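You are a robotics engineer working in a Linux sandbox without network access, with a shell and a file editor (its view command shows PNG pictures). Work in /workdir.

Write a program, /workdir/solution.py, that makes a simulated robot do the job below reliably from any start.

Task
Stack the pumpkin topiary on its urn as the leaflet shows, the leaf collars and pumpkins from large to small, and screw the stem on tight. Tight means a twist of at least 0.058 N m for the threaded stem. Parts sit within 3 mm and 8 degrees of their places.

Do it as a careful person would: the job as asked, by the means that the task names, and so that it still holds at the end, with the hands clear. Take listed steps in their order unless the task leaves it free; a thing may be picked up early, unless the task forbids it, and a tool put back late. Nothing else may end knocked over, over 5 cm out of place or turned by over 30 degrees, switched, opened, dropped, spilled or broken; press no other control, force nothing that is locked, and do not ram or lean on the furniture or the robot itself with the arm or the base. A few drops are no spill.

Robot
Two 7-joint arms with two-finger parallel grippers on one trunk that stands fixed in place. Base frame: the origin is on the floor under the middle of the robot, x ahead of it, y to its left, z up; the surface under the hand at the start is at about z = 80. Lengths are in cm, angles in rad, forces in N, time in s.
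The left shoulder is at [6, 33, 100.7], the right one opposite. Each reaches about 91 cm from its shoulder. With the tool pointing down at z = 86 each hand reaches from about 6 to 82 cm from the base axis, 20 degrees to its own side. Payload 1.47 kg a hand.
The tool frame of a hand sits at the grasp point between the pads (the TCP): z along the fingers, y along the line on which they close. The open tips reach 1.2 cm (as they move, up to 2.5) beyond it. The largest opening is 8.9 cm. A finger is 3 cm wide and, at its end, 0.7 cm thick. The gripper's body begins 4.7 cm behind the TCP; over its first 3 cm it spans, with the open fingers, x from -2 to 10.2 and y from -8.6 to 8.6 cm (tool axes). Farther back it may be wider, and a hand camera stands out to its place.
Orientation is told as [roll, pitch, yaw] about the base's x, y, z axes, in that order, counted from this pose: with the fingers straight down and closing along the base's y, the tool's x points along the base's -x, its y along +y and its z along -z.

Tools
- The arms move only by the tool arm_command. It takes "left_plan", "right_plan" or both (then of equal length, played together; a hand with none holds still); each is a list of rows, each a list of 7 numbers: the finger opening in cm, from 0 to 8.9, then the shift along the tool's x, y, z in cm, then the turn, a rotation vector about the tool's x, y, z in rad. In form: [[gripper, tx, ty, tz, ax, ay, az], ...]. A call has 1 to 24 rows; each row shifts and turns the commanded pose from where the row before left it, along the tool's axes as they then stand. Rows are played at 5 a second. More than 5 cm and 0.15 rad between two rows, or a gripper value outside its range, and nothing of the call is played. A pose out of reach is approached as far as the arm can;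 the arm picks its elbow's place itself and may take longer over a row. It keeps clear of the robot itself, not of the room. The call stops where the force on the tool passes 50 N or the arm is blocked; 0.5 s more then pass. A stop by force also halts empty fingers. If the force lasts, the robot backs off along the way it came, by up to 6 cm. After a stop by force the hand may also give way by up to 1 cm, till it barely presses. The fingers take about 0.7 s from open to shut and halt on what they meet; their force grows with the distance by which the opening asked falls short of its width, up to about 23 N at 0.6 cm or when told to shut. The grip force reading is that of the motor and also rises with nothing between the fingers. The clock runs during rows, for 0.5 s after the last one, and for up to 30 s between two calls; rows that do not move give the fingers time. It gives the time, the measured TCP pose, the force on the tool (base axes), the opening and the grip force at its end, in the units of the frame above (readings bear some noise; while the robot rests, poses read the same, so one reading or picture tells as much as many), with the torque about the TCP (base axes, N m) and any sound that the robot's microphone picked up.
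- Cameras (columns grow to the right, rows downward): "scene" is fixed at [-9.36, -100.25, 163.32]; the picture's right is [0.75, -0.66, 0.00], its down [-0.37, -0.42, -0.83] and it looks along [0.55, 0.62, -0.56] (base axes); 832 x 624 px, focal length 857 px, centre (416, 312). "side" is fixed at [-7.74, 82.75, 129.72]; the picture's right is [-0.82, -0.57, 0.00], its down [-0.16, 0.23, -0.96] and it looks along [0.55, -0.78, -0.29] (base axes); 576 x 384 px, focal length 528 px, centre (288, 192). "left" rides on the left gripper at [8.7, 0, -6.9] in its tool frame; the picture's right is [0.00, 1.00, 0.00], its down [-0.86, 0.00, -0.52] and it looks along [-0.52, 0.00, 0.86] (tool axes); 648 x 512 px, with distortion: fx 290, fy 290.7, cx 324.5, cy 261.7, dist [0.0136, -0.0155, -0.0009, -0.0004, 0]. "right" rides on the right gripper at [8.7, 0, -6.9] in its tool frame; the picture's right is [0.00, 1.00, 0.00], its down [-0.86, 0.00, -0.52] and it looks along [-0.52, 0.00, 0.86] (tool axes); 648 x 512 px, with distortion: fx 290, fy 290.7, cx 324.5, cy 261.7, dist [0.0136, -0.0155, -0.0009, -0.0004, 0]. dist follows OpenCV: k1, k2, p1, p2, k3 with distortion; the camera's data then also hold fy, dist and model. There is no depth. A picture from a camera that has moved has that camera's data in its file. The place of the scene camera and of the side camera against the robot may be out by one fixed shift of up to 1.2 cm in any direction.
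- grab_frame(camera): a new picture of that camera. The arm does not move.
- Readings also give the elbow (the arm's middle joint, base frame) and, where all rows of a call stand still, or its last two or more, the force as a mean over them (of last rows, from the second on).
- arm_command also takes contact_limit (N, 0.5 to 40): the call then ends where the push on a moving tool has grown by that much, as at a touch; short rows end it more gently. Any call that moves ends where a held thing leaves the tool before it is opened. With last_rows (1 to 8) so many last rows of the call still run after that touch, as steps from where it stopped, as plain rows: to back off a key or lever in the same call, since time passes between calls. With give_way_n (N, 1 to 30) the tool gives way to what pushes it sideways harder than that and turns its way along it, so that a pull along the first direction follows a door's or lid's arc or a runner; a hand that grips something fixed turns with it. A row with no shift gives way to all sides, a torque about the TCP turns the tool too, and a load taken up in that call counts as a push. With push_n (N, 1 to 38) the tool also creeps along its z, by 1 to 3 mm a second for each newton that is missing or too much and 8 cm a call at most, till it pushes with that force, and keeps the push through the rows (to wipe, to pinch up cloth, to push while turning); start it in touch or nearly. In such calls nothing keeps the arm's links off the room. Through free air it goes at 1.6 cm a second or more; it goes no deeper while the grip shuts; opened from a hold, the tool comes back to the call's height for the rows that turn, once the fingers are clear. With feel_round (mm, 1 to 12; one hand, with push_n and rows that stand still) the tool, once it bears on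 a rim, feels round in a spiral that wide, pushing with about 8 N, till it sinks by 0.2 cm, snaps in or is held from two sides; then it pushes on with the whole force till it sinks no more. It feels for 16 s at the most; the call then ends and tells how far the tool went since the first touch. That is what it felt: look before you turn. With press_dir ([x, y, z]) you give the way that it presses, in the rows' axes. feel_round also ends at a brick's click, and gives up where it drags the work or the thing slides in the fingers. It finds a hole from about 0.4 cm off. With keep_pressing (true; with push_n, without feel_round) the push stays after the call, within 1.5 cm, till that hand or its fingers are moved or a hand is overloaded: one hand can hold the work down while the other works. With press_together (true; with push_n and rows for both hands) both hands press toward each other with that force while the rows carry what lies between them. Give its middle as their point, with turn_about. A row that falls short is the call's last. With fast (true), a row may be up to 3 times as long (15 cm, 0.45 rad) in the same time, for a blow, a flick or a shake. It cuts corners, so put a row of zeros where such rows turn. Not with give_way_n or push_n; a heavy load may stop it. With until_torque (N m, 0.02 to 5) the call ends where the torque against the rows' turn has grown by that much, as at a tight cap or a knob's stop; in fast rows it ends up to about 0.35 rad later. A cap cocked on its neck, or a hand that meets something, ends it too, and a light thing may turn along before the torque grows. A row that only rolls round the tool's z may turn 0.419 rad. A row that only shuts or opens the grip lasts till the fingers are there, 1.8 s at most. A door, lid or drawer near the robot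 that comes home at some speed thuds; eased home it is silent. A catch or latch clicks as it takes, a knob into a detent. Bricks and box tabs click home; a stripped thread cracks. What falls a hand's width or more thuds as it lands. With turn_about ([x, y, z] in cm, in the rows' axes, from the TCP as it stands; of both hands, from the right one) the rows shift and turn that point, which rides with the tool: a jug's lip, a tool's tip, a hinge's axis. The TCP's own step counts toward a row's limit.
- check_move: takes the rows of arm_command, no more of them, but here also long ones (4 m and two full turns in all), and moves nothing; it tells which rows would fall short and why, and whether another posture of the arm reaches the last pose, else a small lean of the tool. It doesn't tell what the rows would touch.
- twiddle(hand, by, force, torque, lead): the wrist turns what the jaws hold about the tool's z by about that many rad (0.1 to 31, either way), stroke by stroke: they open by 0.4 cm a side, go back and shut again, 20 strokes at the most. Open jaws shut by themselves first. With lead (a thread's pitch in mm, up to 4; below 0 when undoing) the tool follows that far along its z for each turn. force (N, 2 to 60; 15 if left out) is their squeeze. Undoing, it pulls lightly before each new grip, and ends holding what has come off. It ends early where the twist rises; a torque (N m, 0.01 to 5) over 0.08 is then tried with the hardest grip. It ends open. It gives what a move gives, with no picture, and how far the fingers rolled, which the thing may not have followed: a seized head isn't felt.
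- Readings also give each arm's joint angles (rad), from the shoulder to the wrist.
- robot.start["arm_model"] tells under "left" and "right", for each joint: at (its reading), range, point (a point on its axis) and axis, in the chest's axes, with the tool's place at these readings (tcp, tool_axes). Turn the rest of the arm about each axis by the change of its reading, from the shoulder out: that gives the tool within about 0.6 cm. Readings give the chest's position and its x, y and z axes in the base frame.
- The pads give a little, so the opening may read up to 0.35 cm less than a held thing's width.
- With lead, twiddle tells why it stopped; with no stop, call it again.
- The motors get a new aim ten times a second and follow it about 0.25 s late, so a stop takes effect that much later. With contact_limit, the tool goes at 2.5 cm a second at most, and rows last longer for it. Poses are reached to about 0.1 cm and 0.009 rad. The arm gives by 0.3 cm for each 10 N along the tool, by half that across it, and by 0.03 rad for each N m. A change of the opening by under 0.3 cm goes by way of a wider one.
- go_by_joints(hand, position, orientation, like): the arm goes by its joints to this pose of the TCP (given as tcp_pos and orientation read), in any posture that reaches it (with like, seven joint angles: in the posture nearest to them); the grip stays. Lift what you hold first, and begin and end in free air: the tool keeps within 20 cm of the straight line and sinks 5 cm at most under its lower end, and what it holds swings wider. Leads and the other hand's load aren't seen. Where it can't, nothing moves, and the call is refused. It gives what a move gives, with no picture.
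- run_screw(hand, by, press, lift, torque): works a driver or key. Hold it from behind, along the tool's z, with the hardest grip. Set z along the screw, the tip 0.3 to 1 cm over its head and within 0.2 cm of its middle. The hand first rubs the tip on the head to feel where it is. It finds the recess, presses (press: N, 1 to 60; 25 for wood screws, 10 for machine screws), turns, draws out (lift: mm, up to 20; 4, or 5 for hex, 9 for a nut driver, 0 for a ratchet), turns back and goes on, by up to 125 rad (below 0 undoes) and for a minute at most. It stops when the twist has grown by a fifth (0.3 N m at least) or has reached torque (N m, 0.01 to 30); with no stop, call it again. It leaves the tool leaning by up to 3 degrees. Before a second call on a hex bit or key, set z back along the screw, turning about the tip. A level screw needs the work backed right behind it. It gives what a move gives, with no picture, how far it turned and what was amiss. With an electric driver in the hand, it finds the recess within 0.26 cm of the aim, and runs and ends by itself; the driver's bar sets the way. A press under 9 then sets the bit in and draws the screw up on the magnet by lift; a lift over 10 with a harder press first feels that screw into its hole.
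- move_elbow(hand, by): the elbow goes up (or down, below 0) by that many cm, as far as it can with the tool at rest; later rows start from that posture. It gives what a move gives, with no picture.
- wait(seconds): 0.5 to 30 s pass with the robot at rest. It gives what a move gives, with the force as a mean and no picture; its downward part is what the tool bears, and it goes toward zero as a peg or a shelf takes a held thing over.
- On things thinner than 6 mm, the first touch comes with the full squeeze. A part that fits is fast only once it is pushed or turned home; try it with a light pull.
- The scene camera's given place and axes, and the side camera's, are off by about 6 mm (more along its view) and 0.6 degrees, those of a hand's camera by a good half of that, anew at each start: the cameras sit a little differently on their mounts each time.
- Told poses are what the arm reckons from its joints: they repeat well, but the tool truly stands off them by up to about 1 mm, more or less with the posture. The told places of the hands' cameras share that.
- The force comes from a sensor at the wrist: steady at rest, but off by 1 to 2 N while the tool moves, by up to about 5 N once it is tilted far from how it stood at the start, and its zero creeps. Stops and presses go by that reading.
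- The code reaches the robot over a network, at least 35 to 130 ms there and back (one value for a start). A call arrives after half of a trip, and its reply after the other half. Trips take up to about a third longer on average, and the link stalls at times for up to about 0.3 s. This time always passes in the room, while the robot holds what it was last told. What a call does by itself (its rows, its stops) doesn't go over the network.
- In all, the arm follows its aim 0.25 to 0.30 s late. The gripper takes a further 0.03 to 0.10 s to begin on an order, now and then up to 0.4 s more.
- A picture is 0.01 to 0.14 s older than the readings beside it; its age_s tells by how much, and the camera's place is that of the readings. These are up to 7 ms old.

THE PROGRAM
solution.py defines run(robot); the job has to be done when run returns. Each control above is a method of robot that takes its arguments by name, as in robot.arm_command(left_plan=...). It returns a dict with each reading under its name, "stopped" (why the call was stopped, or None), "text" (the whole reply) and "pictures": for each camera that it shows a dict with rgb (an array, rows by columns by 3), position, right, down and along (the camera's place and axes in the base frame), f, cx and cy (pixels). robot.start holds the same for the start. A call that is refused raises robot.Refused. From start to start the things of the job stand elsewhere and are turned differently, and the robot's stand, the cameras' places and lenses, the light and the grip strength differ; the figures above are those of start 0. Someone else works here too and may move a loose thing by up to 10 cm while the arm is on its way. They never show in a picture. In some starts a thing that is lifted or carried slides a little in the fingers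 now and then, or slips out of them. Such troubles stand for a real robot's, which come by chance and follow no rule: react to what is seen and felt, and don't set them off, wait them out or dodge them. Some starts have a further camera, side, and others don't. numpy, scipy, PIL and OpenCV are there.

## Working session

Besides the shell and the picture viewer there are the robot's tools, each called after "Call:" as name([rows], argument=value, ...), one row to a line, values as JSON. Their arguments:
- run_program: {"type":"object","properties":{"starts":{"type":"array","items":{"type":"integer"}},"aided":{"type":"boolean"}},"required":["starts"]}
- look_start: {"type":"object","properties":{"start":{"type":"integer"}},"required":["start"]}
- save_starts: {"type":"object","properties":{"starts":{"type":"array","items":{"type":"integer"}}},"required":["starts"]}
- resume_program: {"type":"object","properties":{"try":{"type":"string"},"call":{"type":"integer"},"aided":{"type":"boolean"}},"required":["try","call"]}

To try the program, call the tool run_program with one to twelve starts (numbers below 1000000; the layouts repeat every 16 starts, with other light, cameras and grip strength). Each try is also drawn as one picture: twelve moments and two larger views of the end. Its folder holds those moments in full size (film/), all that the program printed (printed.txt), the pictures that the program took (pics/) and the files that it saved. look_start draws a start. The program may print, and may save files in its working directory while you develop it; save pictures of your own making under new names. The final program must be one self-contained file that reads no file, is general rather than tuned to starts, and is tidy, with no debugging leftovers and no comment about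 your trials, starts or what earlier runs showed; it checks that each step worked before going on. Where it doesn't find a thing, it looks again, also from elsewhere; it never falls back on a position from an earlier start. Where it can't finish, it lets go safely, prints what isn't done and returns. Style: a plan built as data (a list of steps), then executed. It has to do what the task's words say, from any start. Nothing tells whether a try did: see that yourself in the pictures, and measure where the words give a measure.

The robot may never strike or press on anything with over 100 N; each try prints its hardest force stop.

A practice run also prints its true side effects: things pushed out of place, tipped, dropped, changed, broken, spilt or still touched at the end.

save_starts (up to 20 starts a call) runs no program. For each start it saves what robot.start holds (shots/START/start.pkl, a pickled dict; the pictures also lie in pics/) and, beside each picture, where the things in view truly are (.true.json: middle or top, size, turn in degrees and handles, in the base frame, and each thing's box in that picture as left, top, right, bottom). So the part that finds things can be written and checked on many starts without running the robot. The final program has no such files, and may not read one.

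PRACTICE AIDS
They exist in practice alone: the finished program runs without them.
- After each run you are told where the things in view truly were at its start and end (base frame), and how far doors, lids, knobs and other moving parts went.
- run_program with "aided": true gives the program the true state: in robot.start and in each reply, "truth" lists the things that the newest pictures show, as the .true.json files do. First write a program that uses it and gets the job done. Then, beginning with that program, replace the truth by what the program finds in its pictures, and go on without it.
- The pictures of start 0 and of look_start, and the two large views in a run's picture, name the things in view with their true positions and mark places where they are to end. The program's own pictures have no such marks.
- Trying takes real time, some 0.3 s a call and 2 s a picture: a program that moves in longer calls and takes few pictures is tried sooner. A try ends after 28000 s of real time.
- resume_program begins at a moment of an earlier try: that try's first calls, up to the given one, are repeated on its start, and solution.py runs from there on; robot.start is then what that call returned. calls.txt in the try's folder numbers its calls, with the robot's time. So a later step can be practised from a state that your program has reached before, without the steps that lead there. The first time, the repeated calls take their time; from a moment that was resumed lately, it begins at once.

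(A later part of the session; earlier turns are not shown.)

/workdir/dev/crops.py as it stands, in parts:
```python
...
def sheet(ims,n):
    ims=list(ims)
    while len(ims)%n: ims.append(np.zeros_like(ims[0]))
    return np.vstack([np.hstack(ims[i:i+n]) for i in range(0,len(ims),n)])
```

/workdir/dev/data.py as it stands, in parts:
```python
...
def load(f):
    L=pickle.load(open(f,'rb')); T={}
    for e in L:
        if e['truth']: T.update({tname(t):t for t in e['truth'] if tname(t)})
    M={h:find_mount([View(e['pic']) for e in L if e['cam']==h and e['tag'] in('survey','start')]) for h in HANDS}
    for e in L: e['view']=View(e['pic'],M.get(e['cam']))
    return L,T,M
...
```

```bash
cd /workdir && cat dev/src/10_geom.py dev/src/20_arm.py dev/src/30_space.py dev/src/35_view.py
```

```text
"""Stacks the pumpkin topiary on its urn and screws the stem on. Lengths are in cm, angles in rad."""
import math
from dataclasses import dataclass, field, replace

import cv2
import numpy as np
from scipy import ndimage
from scipy.optimize import least_squares
from scipy.spatial.transform import Rotation

HANDS = ("left", "right")
UP = np.array([0.0, 0.0, 1.0])
TABLE_Z = 80.0
BOARD_Z = 80.9
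WIDE_OPEN = 8.9


class Trouble(Exception):
    """A step did not work out."""


# ---------------------------------------------------------------- geometry

def unit(v):
    v = np.asarray(v, float)
    return v / np.maximum(np.linalg.norm(v, axis=-1, keepdims=True), 1e-12)


def norm(v):
    return np.linalg.norm(v, axis=-1)


def turn(vector):
    return Rotation.from_rotvec(np.array(vector, float)).as_matrix()


def turn_vector(matrix):
    return Rotation.from_matrix(matrix).as_rotvec()


def angle_between(a, b):
    return math.acos(float(np.clip(unit(a) @ unit(b), -1, 1)))


def heading(yaw):
    return np.array([math.cos(yaw), math.sin(yaw), 0.0])


def frame_along(axis):
    """The frame that the shortest turn from upright to this axis gives."""
    side = np.cross(UP, axis)
    if norm(side) < 1e-9:
        return np.eye(3) if axis[2] > 0 else np.diag([1.0, -1.0, -1.0])
    return turn(unit(side) * angle_between(UP, axis))


FINGERS_DOWN = np.diag([-1.0, 1.0, -1.0])


def tool_axes(yaw, lean):
    """Fingers down, then leaning to point along the heading yaw; the camera is then on the low side."""
    return turn([0, 0, yaw]) @ turn([0, -lean, 0]) @ FINGERS_DOWN


@dataclass
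class Pose:
    p: np.ndarray
    R: np.ndarray

    def __matmul__(self, other):
        return Pose(self.p + self.R @ other.p, self.R @ other.R)

    def inverse(self):
        return Pose(-self.R.T @ self.p, self.R.T)

    def apply(self, points):
        return np.asarray(points, float) @ self.R.T + self.p

    def shifted(self, by):
        return Pose(self.p + by, self.R)

    def backed(self, by):
        return self.shifted(-by * self.R[:, 2])

    def towards(self, other, share):
        return Pose(self.p + share * (other.p - self.p), self.R @ turn(share * turn_vector(self.R.T @ other.R)))

    def steps_to(self, other, shift, angle):
        return max(1, math.ceil(max(norm(other.p - self.p) / shift, norm(turn_vector(self.R.T @ other.R)) / angle)))

    @property
    def axis(self):
        return self.R[:, 2]


# ---------------------------------------------------------------- the robot's body

CAMERA_AT = np.array([8.7, 0.0, -6.9])
FINGER_HALF_WIDTH = 1.5


def tip_reach(gap):
    """How far the finger tips stand beyond the TCP; the linkage swings them forward as they close."""
    return -3.0 + math.sqrt(5.5 ** 2 - (gap / 2 - 0.9) ** 2)


def gripper_balls(gap):
    """Balls (x, y, z, radius) in the tool frame that cover the gripper: first the fingers, then the rest."""
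    tip, half = tip_reach(gap), gap / 2
    fingers = [(x, s * (half + 0.35), tip - back, 0.4)
               for s in (-1, 1) for x in (-1.1, 0, 1.1) for back in (0.4, 1.3, 2.2, 3.1)]
    rest = []
    for s in (-1, 1):
        rest += [(0, s * (half + 1.2), tip - 3.9, 1.5), (0, s * (half + 2.1), tip - 5.8, 1.3),
                 (0, s * (half + 3.0), tip - 7.6, 1.3)]
    rest += [(x, y, -5.9, 1.3) for x in (-1.0, 1.0) for y in (-4, -2, 0, 2, 4)]
    rest += [(0, y, z, r) for y in (-2.6, 0, 2.6) for z, r in ((-7.8, 2.8), (-10.5, 3.2), (-13.2, 3.6))]
    rest += [(-4.7, y, z, 1.15) for y in (-0.8, 0.8) for z in (-9.1, -10.9)]
    rest += [(9.5, 0, -8.0, 1.9), (7.3, 0, -9.8, 0.9), (5.5, 0, -11.0, 0.9)]
    rest += [(0, 0, -16.8, 5.3), (0, 0, -21, 4.5), (0, 0, -25, 4.5)]
    return np.array(fingers), np.array(rest, float)


class Arm:
    """Kinematics of one arm, for many postures at once."""

    def __init__(self, model, chest):
        self.rest = np.array(model["at"])
        self.limits = np.array(model["range"])
        self.points = chest.apply(model["point"])
        self.axes = unit(model["axis"]) @ chest.R.T
        self.tool = chest @ Pose(np.array(model["tcp"]), Rotation.from_matrix(np.array(model["tool_axes"]).T).as_matrix())
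        self.skews = np.array([np.cross(np.eye(3), a) for a in self.axes])
        shoulder, elbow, wrist = self.points[0], self.points[3], self.points[4]
        bend = wrist + self.axes[4] * ((elbow - wrist) @ self.axes[4])
        balls = [(2, shoulder + share * (elbow - shoulder), 7.0) for share in (0, 0.35, 0.7, 1)]
        balls += [(3, (elbow + bend) / 2 + 0.1 * (wrist - bend), 6.5)]
        balls += [(4, bend + share * (wrist - bend), 6.0) for share in (0.25, 0.43, 0.61, 0.8)]
        balls += [(4, wrist + side * self.axes[5], 5.5) for side in (-3.5, 3.5)]
        balls += [(5, (wrist + self.points[6]) / 2, 4.5)]
        self.ball_link = [b[0] for b in balls]
        self.ball_at = np.array([b[1] for b in balls])
        self.ball_radius = np.array([b[2] for b in balls])

    def links(self, q):
        """Turn and shift of each link, shaped (n, 7, 3, 3) and (n, 7, 3)."""
        d = np.atleast_2d(q) - self.rest
        turns = (np.eye(3) + np.sin(d)[..., None, None] * self.skews
                 + (1 - np.cos(d))[..., None, None] * (self.skews @ self.skews))
        shifts = self.points - np.einsum("njab,jb->nja", turns, self.points)
        for j in range(1, 7):
            shifts[:, j] = shifts[:, j - 1] + np.einsum("nab,nb->na", turns[:, j - 1], shifts[:, j])
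            turns[:, j] = turns[:, j - 1] @ turns[:, j]
        return turns, shifts

    def tool_of(self, turns, shifts):
        return turns[:, 6] @ self.tool.p + shifts[:, 6], turns[:, 6] @ self.tool.R

    def pose(self, q):
        p, R = self.tool_of(*self.links(q))
        return Pose(p[0], R[0])

    def balls(self, q, carried):
        """Middles (n, m, 3) and radii (m) of the arm's balls and of those carried in the tool frame."""
        turns, shifts = self.links(q)
        own = np.einsum("nmab,mb->nma", turns[:, self.ball_link], self.ball_at) + shifts[:, self.ball_link]
        p, R = self.tool_of(turns, shifts)
        at_tool = np.einsum("nab,mb->nma", R, carried[:, :3]) + p[:, None]
        return np.concatenate([own, at_tool], 1), np.concatenate([self.ball_radius, carried[:, 3]])

    def solve(self, q, p, R, rounds, damping=1e-3):
        """Moves postures to the tool poses by least joint motion, as the robot does. Gives them, the miss and the ease."""
        q = np.array(q, float)
        for i in range(rounds + 1):
            turns, shifts = self.links(q)
            now_p, now_R = self.tool_of(turns, shifts)
            axes = np.einsum("njab,jb->nja", turns, self.axes)
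            points = np.einsum("njab,jb->nja", turns, self.points) + shifts
            jacobian = np.concatenate([np.cross(axes, now_p[:, None] - points) / 30, axes], 2)
            error = np.concatenate([(p - now_p) / 30, turn_vector(R @ now_R.transpose(0, 2, 1))], 1)
            square = jacobian.transpose(0, 2, 1) @ jacobian
            if i == rounds:
                return q, norm(error), np.sqrt(np.abs(np.linalg.eigvalsh(square)[:, 0]))
            step = (jacobian @ np.linalg.solve(square + damping * np.eye(6), error[..., None]))[..., 0]
            q += step * np.minimum(1, 0.5 / np.maximum(np.abs(step).max(1, keepdims=True), 1e-9))

    def slack(self, q):
        return np.minimum(q - self.limits[:, 0], self.limits[:, 1] - q).min(-1)

    def postures(self, p, R):
        """Elbow-up postures, with the elbow swung to several sides, for each tool pose. Gives them and their pose's index."""
        swings = np.array([-1.3, -0.85, -0.4, 0.0, 0.4, 0.85, 1.3])
        index = np.repeat(np.arange(len(p)), len(swings))
        p, R, swing = p[index], R[index], np.tile(swings, len(p))
        wrist = p - 22 * R[:, :, 2] - self.points[0]
        now = self.points[4] - self.points[0]
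        q = np.tile(self.rest, (len(p), 1))
        ahead = np.sign(np.cross(self.axes[1], UP) @ now)
        aim = np.arctan2(wrist[:, 1], wrist[:, 0])
        first = np.cross(self.axes[1], UP) * ahead
        q[:, 0] += (aim - math.atan2(first[1], first[0])) * self.axes[0][2]
        q[:, 1] = np.clip((norm(wrist) - 38) / 28, 0.15, 1.2) * ahead
        q[:, 0] -= 0.7 * swing * self.axes[0][2] * self.axes[2][2] / abs(self.axes[2][2])
        q[:, 2] = swing
        q[:, 3] = np.clip(2.7 - (norm(wrist) - 25) / 22, 0.7, 2.6)
        q[:, 4], q[:, 5] = 0.0, 0.9
        _, now_R = self.tool_of(*self.links(q))
        last_axis = np.sign(self.axes[6] @ self.tool.axis)
        local = now_R.transpose(0, 2, 1) @ R
        q[:, 6] += last_axis * np.arctan2(local[:, 1, 0] - local[:, 0, 1], local[:, 0, 0] + local[:, 1, 1])
        q, miss, _ = self.solve(q, p, R, 14)
        q[:, ::2] = (q[:, ::2] + np.pi) % (2 * np.pi) - np.pi
        good = (miss < 2e-3) & (self.slack(q) > 0.08)
        return q[good], index[good]


# ---------------------------------------------------------------- what is in the way

GRID_LOW = np.array([20.0, -90.0, TABLE_Z])
GRID_SHAPE = (85, 150, 50)


def capsule_distance(points, a, b, radius):
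    along = np.clip((points - a) @ (b - a) / max((b - a) @ (b - a), 1e-9), 0, 1)
    return norm(points - a - along[..., None] * (b - a)) - radius


def drum_distance(points, pose, radius, half_height):
    local = (points - pose.p) @ pose.R
    out = np.stack([np.hypot(local[..., 0], local[..., 1]) - radius, np.abs(local[..., 2]) - half_height], -1)
    return norm(np.maximum(out, 0)) + np.minimum(out.max(-1), 0)


class Space:
    """The table, the boards and the fixed surroundings on a 1 cm grid, and the things of the job as drums."""

    def __init__(self):
        self.floor = np.full(GRID_SHAPE[:2], BOARD_Z)
        self.distance = np.full(GRID_SHAPE, 50.0, np.float32)
        self.drums = {}

    def set_surroundings(self, heights):
        solid = GRID_LOW[2] + np.arange(GRID_SHAPE[2]) < heights[..., None] - 1e-6
        self.distance = ndimage.distance_transform_edt(~solid).astype(np.float32) - 0.5

    def floor_at(self, points):
        cell = np.clip(np.rint(points[..., :2] - GRID_LOW[:2]).astype(int), 0, np.array(GRID_SHAPE[:2]) - 1)
        return self.floor[cell[..., 0], cell[..., 1]]

    def gaps(self, middles, radii, ignore=(), floor=True):
        """Free distance around each ball."""
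        cells = np.moveaxis(middles - GRID_LOW, -1, 0)
        gap = ndimage.map_coordinates(self.distance, cells, order=1, mode="nearest")
        if floor:
            gap = np.minimum(gap, middles[..., 2] - self.floor_at(middles))
        for name, drums in self.drums.items():
            if name not in ignore:
                for drum in drums:
                    gap = np.minimum(gap, drum_distance(middles, *drum))
        return gap - radii


# ---------------------------------------------------------------- cameras

MOUNT = Pose(np.array([8.66, 0.0, -6.9]), np.array([[0, 1, 0], [-0.856, 0, -0.517], [-0.517, 0, 0.856]]).T)
MOUNT.R = Rotation.from_matrix(MOUNT.R).as_matrix()


class View:
    """A picture with the pose of its camera (x right, y down, z along)."""

    def __init__(self, picture, mount=None):
        axes = np.array([picture["right"], picture["down"], picture["along"]], float).T
        self.camera = Pose(np.array(picture["position"], float), Rotation.from_matrix(axes).as_matrix())
        self.tool = None
        if mount is not None:
            self.tool = self.camera @ MOUNT.inverse()
            self.camera = self.tool @ mount
        self.focal = np.array([picture["f"], picture.get("fy", picture["f"])])
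        self.middle = np.array([picture["cx"], picture["cy"]]) - 0.5
        self.lens = np.array(picture.get("dist", np.zeros(5)), float)
        self.rgb = np.asarray(picture["rgb"], np.float32)

    def project(self, points, camera=None):
        camera = camera or self.camera
        local = (np.asarray(points, float) - camera.p) @ camera.R
        ahead = np.maximum(local[..., 2], 0.3)
        x, y = np.clip(local[..., 0] / ahead, -1.3, 1.3), np.clip(local[..., 1] / ahead, -1.3, 1.3)
        k1, k2, p1, p2, k3 = self.lens
        r2 = x * x + y * y
        bulge = 1 + r2 * (k1 + r2 * (k2 + r2 * k3))
        bent = np.stack([x * bulge + 2 * p1 * x * y + p2 * (r2 + 2 * x * x),
                         y * bulge + p1 * (r2 + 2 * y * y) + 2 * p2 * x * y], -1)
        return np.where(local[..., 2:] > 0.3, bent * self.focal + self.middle, -1e3)

    def rays(self, pixels):
        bent = (np.asarray(pixels, float) - self.middle) / self.focal
        flat = cv2.undistortPoints(bent.reshape(-1, 1, 2), np.eye(3), self.lens).reshape(bent.shape)
        return unit(np.concatenate([flat, np.ones(flat.shape[:-1] + (1,))], -1)) @ self.camera.R.T

    def inside(self, pixels, margin=1):
        size = np.array(self.rgb.shape[1::-1])
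        return ((pixels >= margin) & (pixels <= size - 1 - margin)).all(-1)


def sample(image, pixels):
    """The image's values at pixels of any array shape, by linear interpolation."""
    flat = np.asarray(pixels, np.float32).reshape(-1, 2)
    padded = np.concatenate([flat, np.zeros((-len(flat) % 512, 2), np.float32)]).reshape(-1, 512, 2)
    values = cv2.remap(image, padded, None, cv2.INTER_LINEAR, borderMode=cv2.BORDER_REPLICATE)
    return values.reshape(-1, *image.shape[2:])[:len(flat)].reshape(np.shape(pixels)[:-1] + image.shape[2:])


def tool_for_camera(position, axes):
    return Pose(position - axes @ MOUNT.p, axes)
```

```bash
cd /workdir && cat dev/src/40_hand.py dev/src/50_calib.py
```

```text
# ---------------------------------------------------------------- moving

class Hand:
    """One arm with its gripper: its readings, its moves and what it holds."""

    def __init__(self, rig, name):
        self.rig, self.name = rig, name
        start = rig.robot.start
        self.arm = Arm(start["arm_model"][name], Pose(np.array(start["chest position"]), np.array(start["chest axes"]).T))
        self.asked_gap = WIDE_OPEN
        self.load = np.zeros((0, 4))

    def reading(self, what):
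        return np.array(self.rig.readings[f"{self.name}_{what}"], float)

    @property
    def pose(self):
        return Pose(self.reading("tcp_pos"), Rotation.from_euler("xyz", self.reading("orientation")).as_matrix() @ FINGERS_DOWN)

    @property
    def q(self):
        return self.reading("joint angles")

    @property
    def gap(self):
        return float(self.reading("finger_gap"))

    @property
    def other(self):
        return self.rig.hands[HANDS[1 - HANDS.index(self.name)]]

    def carried(self, gap=None):
        return np.vstack([*gripper_balls(self.gap if gap is None else gap), self.load])

    def clearance(self, q, carried=None, ignore=(), partner=True):
        """The least free distance at each posture, counting the other arm as it stands."""
        middles, radii = self.arm.balls(q, self.carried() if carried is None else carried)
        gap = self.rig.space.gaps(middles, radii, ignore).min(1)
        if partner:
            theirs, their_radii = self.other.arm.balls(self.other.q, self.other.carried())
            big, their_big = radii > 1.25, their_radii > 1.25
            apart = norm(middles[:, big, None] - theirs[0, their_big]) - radii[big, None] - their_radii[their_big]
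            gap = np.minimum(gap, apart.min((1, 2)) - 1.5)
        return gap

    def way_is_free(self, a, b, margin):
        count = int(np.abs(b - a).max() / 0.025) + 2
        return self.clearance(np.linspace(a, b, count)).min() >= margin

    def find_way(self, goal):
        """Postures that lead to the goal through free air."""
        start = self.q
        ends = self.clearance(np.array([start, goal])).min()
        random = np.random.default_rng(0)
        for margin in (min(3.0, ends - 0.3), min(1.0, ends - 0.3)):
            if self.way_is_free(start, goal, margin):
                return [goal]
            raised = [self.raised(q, margin) for q in (start, goal)]
            if self.way_is_free(*raised, margin):
                return self.shortened([start, *raised, goal], margin)
            low, high = self.arm.limits.T
            for spread in (0.25, 0.5, 0.8):
                vias = np.clip(sum(raised) / 2 + random.normal(0, spread, (60, 7)), low + 0.1, high - 0.1)
                vias = vias[self.clearance(vias) > margin]
                for via in sorted(vias, key=lambda v: norm(v - raised[0]) + norm(v - raised[1]))[:20]:
                    if self.way_is_free(raised[0], via, margin) and self.way_is_free(via, raised[1], margin):
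                        return self.shortened([start, raised[0], via, raised[1], goal], margin)
        return None

    def raised(self, q, margin):
        """The posture with the tool drawn up and back as far as the way is free."""
        pose, best = self.arm.pose(q), q
        inward = unit((self.arm.points[0] - pose.p) * [1, 1, 0])
        for drift in (0.3, 0.0, 0.8):
            now, rise = q, 0
            while pose.p[2] + rise < 114:
                rise += 3
                step, miss, _ = self.arm.solve(now[None], pose.p + rise * (UP + drift * inward), pose.R, 4)
                if miss[0] > 0.02 or self.arm.slack(step[0]) < 0.03 or not self.way_is_free(q, step[0], margin):
                    break
                now = step[0]
            if self.arm.pose(now).p[2] > self.arm.pose(best).p[2] + 0.1:
                best = now
        return best

    def shortened(self, way, margin):
        short, i = [], 0
        while i < len(way) - 1:
            i = next((j for j in range(len(way) - 1, i + 1, -1) if self.way_is_free(way[i], way[j], margin)), i + 1)
            short.append(way[i])
        return short

    def travel(self, goal):
        """Goes by the joints to a posture."""
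        way = self.find_way(goal)
        if way is None:
            raise Trouble(f"no free way for the {self.name} arm")
        for target in way:
            start = self.q
            legs = math.ceil(np.abs(target - start).max() / 1.0 - 0.005)
            for q in np.linspace(start, target, legs + 1)[1:]:
                pose = self.arm.pose(q)
                self.rig.call("go_by_joints", hand=self.name, position=pose.p.tolist(), like=q.tolist(),
                              orientation=Rotation.from_matrix(pose.R @ FINGERS_DOWN).as_euler("xyz").tolist())

    def rows_to(self, target, shift):
        start = self.pose
        count = start.steps_to(target, shift, 0.14)
        poses = [start.towards(target, i / count) for i in range(count + 1)]
        steps = [a.inverse() @ b for a, b in zip(poses, poses[1:])]
        return [[self.asked_gap, *step.p.tolist(), *turn_vector(step.R).tolist()] for step in steps]

    def play(self, rows, **options):
        for first in range(0, len(rows), 24):
            reply = self.rig.call("arm_command", **{f"{self.name}_plan": rows[first:first + 24]}, **options)
            if reply["stopped"]:
                break
        return reply["stopped"]

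    def move(self, target, shift=3.5, **options):
        """Goes in a straight line. Gives the reason if it was stopped."""
        return self.play(self.rows_to(target, shift), **options)

    def grip(self, gap):
        self.asked_gap = float(np.clip(gap, 0, WIDE_OPEN))
        self.play([[self.asked_gap, 0, 0, 0, 0, 0, 0]])

    def follow(self, q, legs, gap, ignore=()):
        """Tries straight moves in thought. Each leg is (positions, axes), one per posture.
        Gives the last postures and the least clearance, joint slack and ease on the way."""
        p, R = self.arm.tool_of(*self.arm.links(q))
        carried = np.vstack([gripper_balls(gap)[1], self.load])
        clear, slack, ease = self.clearance(q, carried, ignore), self.arm.slack(q), np.ones(len(q))
        for to_p, to_R in legs:
            spin = turn_vector(R.transpose(0, 2, 1) @ to_R)
            count = max(1, math.ceil(max(norm(to_p - p).max() / 2.5, norm(spin).max() / 0.15)))
            for share in np.arange(1, count + 1) / count:
                q, miss, easy = self.arm.solve(q, p + share * (to_p - p), R @ turn(share * spin), 2)
                clear = np.minimum(clear, self.clearance(q, carried, ignore))
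                slack = np.minimum(slack, self.arm.slack(q))
                ease = np.minimum(ease, np.where(miss < 0.004, easy, 0))
            p, R = to_p, to_R
        return q, clear, slack, ease

    def best_way(self, ways, gap, costs=None, ignore=(), least=0.5):
        """Of several ways, each a list of tool poses, gives (cost, index, first posture) for the best one, or None."""
        if not ways:
            return None
        p = np.array([[pose.p for pose in way] for way in ways])
        R = np.array([[pose.R for pose in way] for way in ways])
        q, index = self.arm.postures(p[:, 0], R[:, 0])
        near, miss, _ = self.arm.solve(np.tile(self.q, (len(ways), 1)), p[:, 0], R[:, 0], 14)
        q, index = np.vstack([q, near[miss < 2e-3]]), np.concatenate([index, np.flatnonzero(miss < 2e-3)])
        if len(q) == 0:
            return None
        legs = [(p[index, k], R[index, k]) for k in range(1, p.shape[1])]
        _, clear, slack, ease = self.follow(q, legs or [(p[index, 0], R[index, 0])], gap, ignore)
        cost = (np.zeros(len(ways)) if costs is None else np.array(costs))[index]
        cost += 2 / np.clip(clear, 0.2, 4) + 0.15 / np.clip(slack, 0.05, 0.5) + 0.06 / np.clip(ease, 0.01, 0.2)
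        cost += 0.06 * np.abs(q - self.q).sum(1) + 0.2 * np.abs(q[:, 2]) + 1.5 * np.maximum(np.abs(q[:, 1]) - 1.3, 0)
        cost[(clear < least) | (slack < 0.1) | (ease < 0.06)] = np.inf
        best = int(np.argmin(cost))
        return (float(cost[best]), int(index[best]), q[best]) if np.isfinite(cost[best]) else None

    def park(self):
        side = 1 if self.name == "left" else -1
        places = [[Pose(np.array([x, side * y, z]), tool_axes(side * yaw, 0))]
                  for x, y, z in ((30, 44, 114), (26, 52, 116)) for yaw in (-0.9, -0.45, 0.45, 0.9)]
        if min(norm(way[0].p - self.pose.p) for way in places) > 3:
            self.go_to_best(places)

    def go_to_best(self, ways, **options):
        best = self.best_way(ways, self.gap, **options)
        if best is None:
            raise Trouble(f"the {self.name} arm can't get there")
        self.travel(best[2])
        return ways[best[1]]


class Rig:
    """The robot with its newest readings."""

    def __init__(self, robot):
        self.robot, self.readings = robot, robot.start
        self.space = Space()
        self.hands = {name: Hand(self, name) for name in HANDS}

    def call(self, control, **arguments):
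        try:
            self.readings = getattr(self.robot, control)(**arguments)
        except self.robot.Refused as refusal:
            raise Trouble(f"{control} was refused: {refusal}") from refusal
        return self.readings


# Straight outline edges of the wide open finger at +y, in the tool frame; the free side is to their right in the picture.
FINGER_EDGES = np.array([
    [[1.524, 4.60, 1.095], [1.524, 4.95, 1.095]], [[1.524, 5.197, 0.80], [1.524, 5.197, -0.35]],
    [[0.801, 5.835, -0.90], [0.801, 5.835, -2.60]], [[-0.90, 4.48, 1.187], [0.90, 4.48, 1.187]],
    [[-1.524, 4.48, -2.20], [-1.524, 4.48, 0.70]], [[-1.524, 4.85, -2.742], [-1.524, 4.65, -2.742]],
    [[1.046, 5.95, -3.064], [1.046, 6.35, -3.60]]])


def peak_places(scores, offsets):
    """For each row of scores, the offset of its peak, refined by a parabola, and the peak's height."""
    k = np.clip(scores.argmax(1), 1, scores.shape[1] - 2)
    a, b, c = (scores[np.arange(len(k)), k + d] for d in (-1, 0, 1))
    return offsets[k] + (offsets[1] - offsets[0]) * np.clip(0.5 * (a - c) / np.minimum(a - 2 * b + c, -1e-9), -1, 1), b


def nudged(pose, step):
    return pose @ Pose(np.array(step[:3]), turn(step[3:6]))


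def find_mount(views):
    """Where a hand's camera sits in the tool frame, from the outline of the open fingers. None if that isn't seen."""
    view, grey = views[0], np.mean([v.rgb.mean(2) for v in views], 0)
    edges = np.concatenate([FINGER_EDGES, FINGER_EDGES[:, ::-1] * [1, -1, 1]])
    share = np.linspace(0, 1, 8)[:, None]
    points = (edges[:, None, 0] * (1 - share) + edges[:, None, 1] * share).reshape(-1, 3)
    ahead = points + 0.01 * np.repeat(unit(edges[:, 1] - edges[:, 0]), 8, 0)
    outward = unit(view.project(ahead, MOUNT) - view.project(points, MOUNT))[:, ::-1] * [1, -1]

    steps = np.arange(-1.44, 1.45, 0.12)
    shifts = np.stack(np.meshgrid(steps, steps, steps), -1).reshape(-1, 1, 3)
    blurred, pixels = cv2.GaussianBlur(np.log(grey + 10), (0, 0), 2), view.project(points - shifts, MOUNT)
    contrast = sample(blurred, pixels + 3 * outward) - sample(blurred, pixels - 3 * outward)
    mount = MOUNT.shifted(shifts[contrast.mean(1).argmax(), 0])

    smooth = cv2.GaussianBlur(grey, (0, 0), 0.8)
    for reach in (6, 3, 2, 2):
        offsets, pixels = np.arange(-reach - 1, reach + 1.01, 0.25), view.project(points, mount)
        profile = sample(smooth, pixels[:, None] + offsets[:, None] * outward[:, None])
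        found, strength = peak_places(profile[:, 8:] - profile[:, :-8], offsets[4:-4])
        seen, targets = view.inside(pixels, 4) & (strength > 4), pixels + found[:, None] * outward

        def misses(step):
            pose = nudged(mount, step)
            off = ((view.project(points, pose) - targets) * outward).sum(1)
            return np.concatenate([(off + step[6]) * seen, [step[6]], 15 * turn_vector(MOUNT.R.T @ pose.R)])
        fit = least_squares(misses, np.zeros(7), loss="soft_l1", f_scale=0.25)
        mount = nudged(mount, fit.x)
    return mount if (seen & (np.abs(fit.fun[:len(seen)]) < 0.6)).mean() > 0.65 else None
```

```bash
cd /workdir && cat dev/aid.py dev/data.py dev/crops.py solution.py dev/build.sh
```

```text
from core import *
import pickle
np.set_printoptions(precision=2,suppress=True,linewidth=200)
def tname(t):
    n=t['name']
    if n=='leaf collar': return {8.4:'cL',6.8:'cM',5.7:'cS'}[t['size'][0]]
    return {'large topiary pumpkin':'pL','middle-sized topiary pumpkin':'pM','small topiary pumpkin':'pS','threaded stem':'stem','topiary urn':'urn','topiary leaflet':'leaflet'}.get(n)
def things(reply): return {tname(t):t for t in reply['truth'] if tname(t)}
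def tpose(t): return Pose(np.array(t['centre'],float),np.eye(3))
class Log:
    def __init__(s,rig): s.rig=rig; s.L=[]; s.T=things(rig.robot.start)
    def snap(s,cam,tag=''):
        d=s.rig.robot.grab_frame(camera=cam)
        if 'truth' in d: s.T.update(things(d))
        s.L.append(dict(tag=tag,cam=cam,pic=d['pictures'][cam],state={k:v for k,v in s.rig.readings.items() if k not in('pictures','arm_model')},truth=d.get('truth')))
        return d
    def show(s,*names):
        for n in names:
            t=s.T[n]; print('   TRUE',n,t['centre'],'yaw',t['yaw'],'tilt',t['tilt'])
    def save(s,name='e.pkl'): pickle.dump(s.L,open(name,'wb'))
def fill_space(rig,T):
    for n,t in T.items():
        p=tpose(t)
        if n=='urn': rig.space.drums[n]=[(Pose(p.p*[1,1,0]+[0,0,83.2],np.eye(3)),5,3.2),(p,0.3,11.6)]
        elif n!='leaflet': rig.space.drums[n]=[(p,t['size'][1]/2,t['size'][2]/2)]
def st(h,msg=''):
    r=h.rig.readings
    print(msg,'t',r['time'],'p',h.pose.p,'F',h.reading('force'),'M',h.reading('wrist_torque'),'gap',h.gap,'gf',h.reading('grip_force'),'|',r['stopped'],'|',[l for l in r['text'].split('\n') if not l.startswith(('left_','right_','time','chest','left joints','right joints'))])
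import sys; sys.path.insert(0,'/workdir/dev')
from aid import *
import glob,re
def load(f):
    L=pickle.load(open(f,'rb')); T={}
    for e in L:
        if e['truth']: T.update({tname(t):t for t in e['truth'] if tname(t)})
    M={h:find_mount([View(e['pic']) for e in L if e['cam']==h and e['tag'] in('survey','start')]) for h in HANDS}
    for e in L: e['view']=View(e['pic'],M.get(e['cam']))
    return L,T,M
def files(pat='runs/00[78]_start*/e.pkl'): return sorted((int(re.search(r'start(\d+)',f)[1]),f) for f in glob.glob(pat))
import pickle,sys,numpy as np,cv2
def proj(pic,P):
    P=np.atleast_2d(P)-pic['position']; x=P@pic['right'];y=P@pic['down'];z=P@pic['along']
    x=x/z;y=y/z
    if 'dist' in pic:
        k1,k2,p1,p2,k3=pic['dist'];r2=x*x+y*y;f=1+k1*r2+k2*r2*r2+k3*r2**3
        x,y=x*f+2*p1*x*y+p2*(r2+2*x*x),y*f+p1*(r2+2*y*y)+2*p2*x*y
    return np.c_[pic['f']*x+pic['cx'],pic.get('fy',pic['f'])*y+pic['cy']],z
def crop(pic,c,half,size=300,gain=None):
    uv,z=proj(pic,c); h=half*pic['f']/z[0]; s=size/(2*h)
    M=np.array([[s,0,size/2-s*uv[0,0]],[0,s,size/2-s*uv[0,1]]])
    im=cv2.warpAffine(pic['rgb'],M,(size,size),flags=cv2.INTER_CUBIC).astype(np.float32)
    im=im*(235/np.percentile(im.max(2),98))
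    return np.clip(im,0,255).astype(np.uint8)[...,::-1]
def sheet(ims,n):
    ims=list(ims)
    while len(ims)%n: ims.append(np.zeros_like(ims[0]))
    return np.vstack([np.hstack(ims[i:i+n]) for i in range(0,len(ims),n)])
import sys,os,time; sys.path.insert(0,'/workdir/dev')
from aid import *
def close_ways(c,dist=15.5,spread=5.0):
    ways=[];costs=[]
    for lean in (-0.55,-0.2,0.1,0.4):
        for yaw in np.arange(-3.0,3.1,0.4):
            R=tool_axes(yaw,lean); off=max(0,lean+0.15)
            mid=c+(dist+2*(lean<-0.5))*(UP*np.cos(off)-heading(yaw)*np.sin(off))
            ways.append([tool_for_camera(mid+spread*heading(yaw+a),R) for a in (np.pi,1.05,-1.05)]); costs.append(1.2*abs(lean+0.2))
    return ways,costs
def run(robot):
    rig=Rig(robot); lg=Log(rig); L,R=rig.hands['left'],rig.hands['right']
    for c,p in robot.start['pictures'].items(): lg.L.append(dict(tag='start',cam=c,pic=p,state={k:v for k,v in robot.start.items() if k not in('pictures',)},truth=robot.start['truth']))
    fill_space(rig,lg.T)
    H=np.full(GRID_SHAPE[:2],0.); H[:,:]=0
    rig.space.distance[:]=50
    try:
        L.park()
        for h,pts in ((R,[(50,-48),(62,-40),(50,-28),(62,-18),(50,-8)]),(L,[(50,22),(62,10),(50,2)])):
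            h.other.park()
            for x,y in pts:
                ways=[[Pose(np.array([x,y,112.]),tool_axes(yaw,0))] for yaw in (-0.6,-0.3,0,0.3,0.6)]
                h.go_to_best(ways,costs=[0.6,0.3,0,0.3,0.6]); lg.snap(h.name,'survey')
        lf=lg.T['leaflet']['centre']; X,Y=np.meshgrid(np.arange(GRID_SHAPE[0])+GRID_LOW[0],np.arange(GRID_SHAPE[1])+GRID_LOW[1],indexing='ij')
        H=np.where(abs(Y-lf[1])<21,np.clip(93.3+(X-lf[0])*2.2,0,108),0)
        cr=[t for e in lg.L for t in e['truth'] if t['name']=='wooden crate']
        if cr: H=np.where(Y>cr[0]['centre'][1]-14,np.maximum(H,92*(X>cr[0]['centre'][0]-9)),H)
        rig.space.set_surroundings(H); fill_space(rig,lg.T)
        todo=sorted([n for n in lg.T if n!='leaflet'],key=lambda n:-lg.T[n]['centre'][1])
        for n in todo:
            c=np.array(lg.T[n]['centre'],float)
            if n=='urn': c[2]=86; ways,costs=close_ways(c,32,7)
            else: ways,costs=close_ways(c)
            for h in ((L,R) if c[1]>-3 else (R,L)):
                h.other.park()
                b=h.best_way(ways,8.9,costs,least=1.0)
                if b: break
            else: print('no view',n); continue
            try:
                h.travel(b[2])
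                for k,p in enumerate(ways[b[1]]):
                    if k: h.move(p)
                    lg.snap(h.name,'close '+n)
            except Trouble as e: print(n,e)
        if os.getcwd().split('start')[-1] in ():
            rng=np.random.default_rng(1)
            for h in (R,L):
                h.other.park(); n=0
                for k in range(100):
                    tgt=np.array(lf)+[-3,rng.uniform(-8,8),rng.uniform(-6,2)]
                    Rr=tool_axes(rng.uniform(-1,1),rng.uniform(-0.1,0.7))@turn([0,0,rng.uniform(-1.3,1.3)])
                    p=tool_for_camera(tgt-Rr@MOUNT.R[:,2]*rng.uniform(20,30),Rr)
                    b=h.best_way([[p]],8.9,least=3)
                    if not b: continue
                    try: h.travel(b[2])
                    except Trouble as e: print(e); continue
                    lg.snap(h.name,'calib'); n+=1
                    if n==16: break
    finally: lg.save()
#!/bin/bash
cd /workdir/dev; cat src/*.py > core.py
```

View /workdir/start0/pics/000_scene.png

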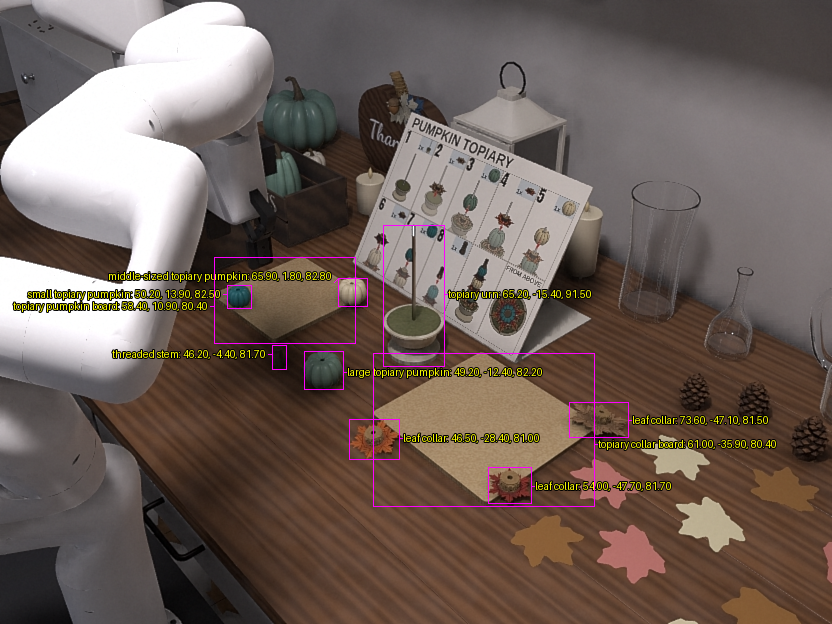

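```bash
cd /workdir && python3 - <<'E'
import sys; sys.path.insert(0,'dev')
from data import *
from crops import sheet
L=pickle.load(open('runs/008_start19/e.pkl','rb'))
print([(e['tag'],e['cam']) for e in L])
ims=[cv2.resize(e['pic']['rgb'][...,::-1],(486,384),interpolation=cv2.INTER_AREA) for e in L if e['tag']=='survey']
cv2.imwrite('dev/v.jpg',sheet(ims,4))
print(L[0]['truth'][:3])
E
cat dev/sum.py; python3 dev/sum.py | head -40
```

```text
[('start', 'scene'), ('start', 'right'), ('start', 'left'), ('start', 'side'), ('survey', 'right'), ('survey', 'right'), ('survey', 'right'), ('survey', 'right'), ('survey', 'right'), ('survey', 'left'), ('survey', 'left'), ('survey', 'left'), ('close pM', 'left'), ('close pM', 'left'), ('close pM', 'left'), ('close urn', 'right'), ('close urn', 'right'), ('close urn', 'right'), ('close pL', 'right'), ('close pL', 'right'), ('close pL', 'right'), ('close cM', 'right'), ('close cM', 'right'), ('close cM', 'right'), ('close pS', 'right'), ('close pS', 'right'), ('close pS', 'right'), ('close stem', 'right'), ('close stem', 'right'), ('close stem', 'right'), ('close cL', 'right'), ('close cL', 'right'), ('close cL', 'right'), ('close cS', 'right'), ('close cS', 'right'), ('close cS', 'right')]
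[{'name': 'topiary urn', 'centre': [70.2, -13.7, 91.5], 'size': [9.8, 9.8, 23.1], 'yaw': 180.0, 'tilt': 0, 'foot_top_z': [80.0, 103.1]}, {'name': 'leaf collar', 'centre': [75.2, -42.2, 81.7], 'size': [8.4, 9.7, 1.6], 'yaw': 111.0, 'tilt': 0, 'foot_top_z': [80.9, 82.5]}, {'name': 'large topiary pumpkin', 'centre': [56.0, -15.0, 82.2], 'size': [5.9, 5.9, 4.4], 'yaw': -37.0, 'tilt': 0, 'foot_top_z': [80.0, 84.4]}]
import json,pickle,glob,sys
import numpy as np,cv2
for s in range(3,16):
    th={}
    for f in sorted(glob.glob(f'shots/{s}/pics/*.true.json')):
        for t in json.load(open(f))['things']:
            if 'centre' not in t or 'size' not in t:
                print('      ?',t); continue
            th[(t['name'],tuple(t['centre']))]=t
    d=pickle.load(open(f'shots/{s}/start.pkl','rb'))
    print('==',s,d['left_tcp_pos'],d['right_tcp_pos'],d['left_orientation'],d['right_orientation'],len(d['pictures']),d['pictures']['scene']['position'])
    for k in sorted(th):
        t=th[k]
        if not any(w in t['name'] for w in ('topiary','collar','stem')): continue
        print('   ',t['name'][:16].ljust(16),t['centre'],t['size'][0],t['yaw'],t['tilt'])
ims=[pickle.load(open(f'shots/{s}/start.pkl','rb'))['pictures']['scene']['rgb'] for s in range(16)]
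for k in range(4):
    a=ims[4*k:4*k+4]
    cv2.imwrite(f'dev/m{k}.png',np.vstack([np.hstack(a[:2]),np.hstack(a[2:])])[...,::-1])
      ? {'name': 'fabric maple leaf', 'centre': [61.5, -61.3, 80.0], 'corners': [[57.8, -58.9, 80.0], [56.9, -63.3, 80.0], [65.4, -64.4, 80.0], [65.6, -59.9, 80.0]], 'top_z': 80.0, 'own_corners': [[65.6, -59.9, 80.0], [57.8, -58.9, 80.0], [56.9, -63.3, 80.0], [65.4, -64.4, 80.0]], 'lies_open': 1.0}
      ? {'name': 'fabric maple leaf', 'centre': [60.9, -80.8, 80.0], 'corners': [[58.3, -77.2, 80.0], [55.9, -81.0, 80.0], [63.5, -85.0, 80.0], [65.2, -80.9, 80.0]], 'top_z': 80.0, 'own_corners': [[65.2, -80.9, 80.0], [58.3, -77.2, 80.0], [55.9, -81.0, 80.0], [63.5, -85.0, 80.0]], 'lies_open': 1.0}
      ? {'name': 'fabric maple leaf', 'centre': [61.5, -61.3, 80.0], 'corners': [[57.8, -58.9, 80.0], [56.9, -63.3, 80.0], [65.4, -64.4, 80.0], [65.6, -59.9, 80.0]], 'top_z': 80.0, 'own_corners': [[65.6, -59.9, 80.0], [57.8, -58.9, 80.0], [56.9, -63.3, 80.0], [65.4, -64.4, 80.0]], 'lies_open': 1.0, 'box': [319, 343, 368, 377]}
      ? {'name': 'fabric maple leaf', 'centre': [60.9, -80.8, 80.0], 'corners': [[58.3, -77.2, 80.0], [55.9, -81.0, 80.0], [63.5, -85.0, 80.0], [65.2, -80.9, 80.0]], 'top_z': 80.0, 'own_corners': [[65.2, -80.9, 80.0], [58.3, -77.2, 80.0], [55.9, -81.0, 80.0], [63.5, -85.0, 80.0]], 'lies_open': 1.0, 'box': [210, 339, 256, 377]}
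      ? {'name': 'fabric maple leaf', 'centre': [61.5, -61.3, 80.0], 'corners': [[57.8, -58.9, 80.0], [56.9, -63.3, 80.0], [65.4, -64.4, 80.0], [65.6, -59.9, 80.0]], 'top_z': 80.0, 'own_corners': [[65.6, -59.9, 80.0], [57.8, -58.9, 80.0], [56.9, -63.3, 80.0], [65.4, -64.4, 80.0]], 'lies_open': 1.0, 'box': [548, 587, 631, 624]}
      ? {'name': 'fabric maple leaf', 'centre': [60.9, -80.8, 80.0], 'corners': [[58.3, -77.2, 80.0], [55.9, -81.0, 80.0], [63.5, -85.0, 80.0], [65.2, -80.9, 80.0]], 'top_z': 80.0, 'own_corners': [[65.2, -80.9, 80.0], [58.3, -77.2, 80.0], [55.9, -81.0, 80.0], [63.5, -85.0, 80.0]], 'lies_open': 1.0}
      ? {'name': 'fabric maple leaf', 'centre': [61.5, -61.3, 80.0], 'corners': [[57.8, -58.9, 80.0], [56.9, -63.3, 80.0], [65.4, -64.4, 80.0], [65.6, -59.9, 80.0]], 'top_z': 80.0, 'own_corners': [[65.6, -59.9, 80.0], [57.8, -58.9, 80.0], [56.9, -63.3, 80.0], [65.4, -64.4, 80.0]], 'lies_open': 1.0, 'box': [345, 173, 381, 185]}
      ? {'name': 'fabric maple leaf', 'centre': [60.9, -80.8, 80.0], 'corners': [[58.3, -77.2, 80.0], [55.9, -81.0, 80.0], [63.5, -85.0, 80.0], [65.2, -80.9, 80.0]], 'top_z': 80.0, 'own_corners': [[65.2, -80.9, 80.0], [58.3, -77.2, 80.0], [55.9, -81.0, 80.0], [63.5, -85.0, 80.0]], 'lies_open': 1.0, 'box': [375, 152, 406, 163]}
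== 3 [38.66, 6.41, 112.35] [29.13, -65.72, 107.41] [-0.002, 0.0, 0.0] [0.0, 0.0, 0.0] 4 [ 31.07 -90.78 159.13]
    large topiary pu [56.0, -15.0, 82.2] 5.9 -37.0 0
    leaf collar      [58.4, -51.1, 81.7] 5.7 -168.0 0
    leaf collar      [68.7, -24.1, 80.8] 6.8 -81.0 0
    leaf collar      [75.2, -42.2, 81.7] 8.4 111.0 0
    middle-sized top [48.6, 4.1, 81.9] 5.0 161.0 180
    small topiary pu [57.0, -25.2, 81.6] 4.1 -130.0 0
    threaded stem    [65.1, -36.1, 82.6] 2.1 -19.0 0
    topiary pumpkin  [66.5, 6.6, 80.4] 19.0 -95.0 0
    topiary urn      [70.2, -13.7, 91.5] 9.8 180.0 0
== 4 [37.0, 12.84, 109.42] [33.48, -20.3, 114.28] [0.0, 0.0, 0.0] [0.0, 0.002, 0.0] 4 [ 22.34 -83.45 161.86]
    large topiary pu [44.8, -2.8, 82.2] 5.9 -175.0 0
    leaf collar      [46.6, -30.0, 81.5] 6.8 -69.0 16
    leaf collar      [53.6, -54.1, 81.7] 5.7 -101.0 0
    leaf collar      [59.1, -33.4, 81.7] 8.4 -59.0 0
    middle-sized top [71.8, 12.7, 82.3] 5.0 -122.0 29
    small topiary pu [46.5, -19.9, 81.6] 4.1 -143.0 0
    threaded stem    [68.5, -18.8, 81.7] 2.1 117.0 0
    topiary pumpkin  [60.5, 8.0, 80.4] 19.0 -88.0 0
    topiary urn      [56.9, -15.9, 91.5] 9.8 88.0 0
      ? {'name': 'middle bench drawer', 'centre': [40.7, -19.0, 66.9], 'handles': [[18.4, -19.0, 69.0]], 'moves': 'slides', 'axis': [-1.0, 0.0, 0.0], 'now': 0.0, 'shut_open': [0.0, 36.0]}
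      ? {'name': 'middle bench drawer', 'centre': [40.7, -19.0, 66.9], 'handles': [[18.4, -19.0, 69.0]], 'moves': 'slides', 'axis': [-1.0, 0.0, 0.0], 'now': 0.0, 'shut_open': [0.0, 36.0]}
      ? {'name': 'middle bench drawer', 'centre': [40.7, -19.0, 66.9], 'handles': [[18.4, -19.0, 69.0]], 'moves': 'slides', 'axis': [-1.0, 0.0, 0.0], 'now': 0.0, 'shut_open': [0.0, 36.0]}
      ? {'name': 'middle bench drawer', 'centre': [40.7, -19.0, 66.9], 'handles': [[18.4, -19.0, 69.0]], 'moves': 'slides', 'axis': [-1.0, 0.0, 0.0], 'now': 0.0, 'shut_open': [0.0, 36.0], 'box': [74, 311, 147, 384]}
== 5 [37.35, 11.65, 109.05] [41.2, -21.14, 106.82] [0.0, 0.0, 0.0] [-0.002, 0.0, -0.002] 4 [ 57.82 -90.98 146.38]
    large topiary pu [47.8, 13.1, 83.1] 5.9 -20.0 0
    leaf collar      [48.4, -42.3, 81.7] 5.7 97.0 0
    leaf collar      [61.3, -50.7, 81.7] 8.4 -22.0 0
    leaf collar      [63.0, -21.9, 80.8] 6.8 9.0 0
    middle-sized top [66.3, -10.1, 81.9] 5.0 -8.0 0
    small topiary pu [44.2, -0.9, 82.1] 4.1 62.0 118
    threaded stem    [58.0, -41.3, 82.6] 2.1 -12.0 0
```

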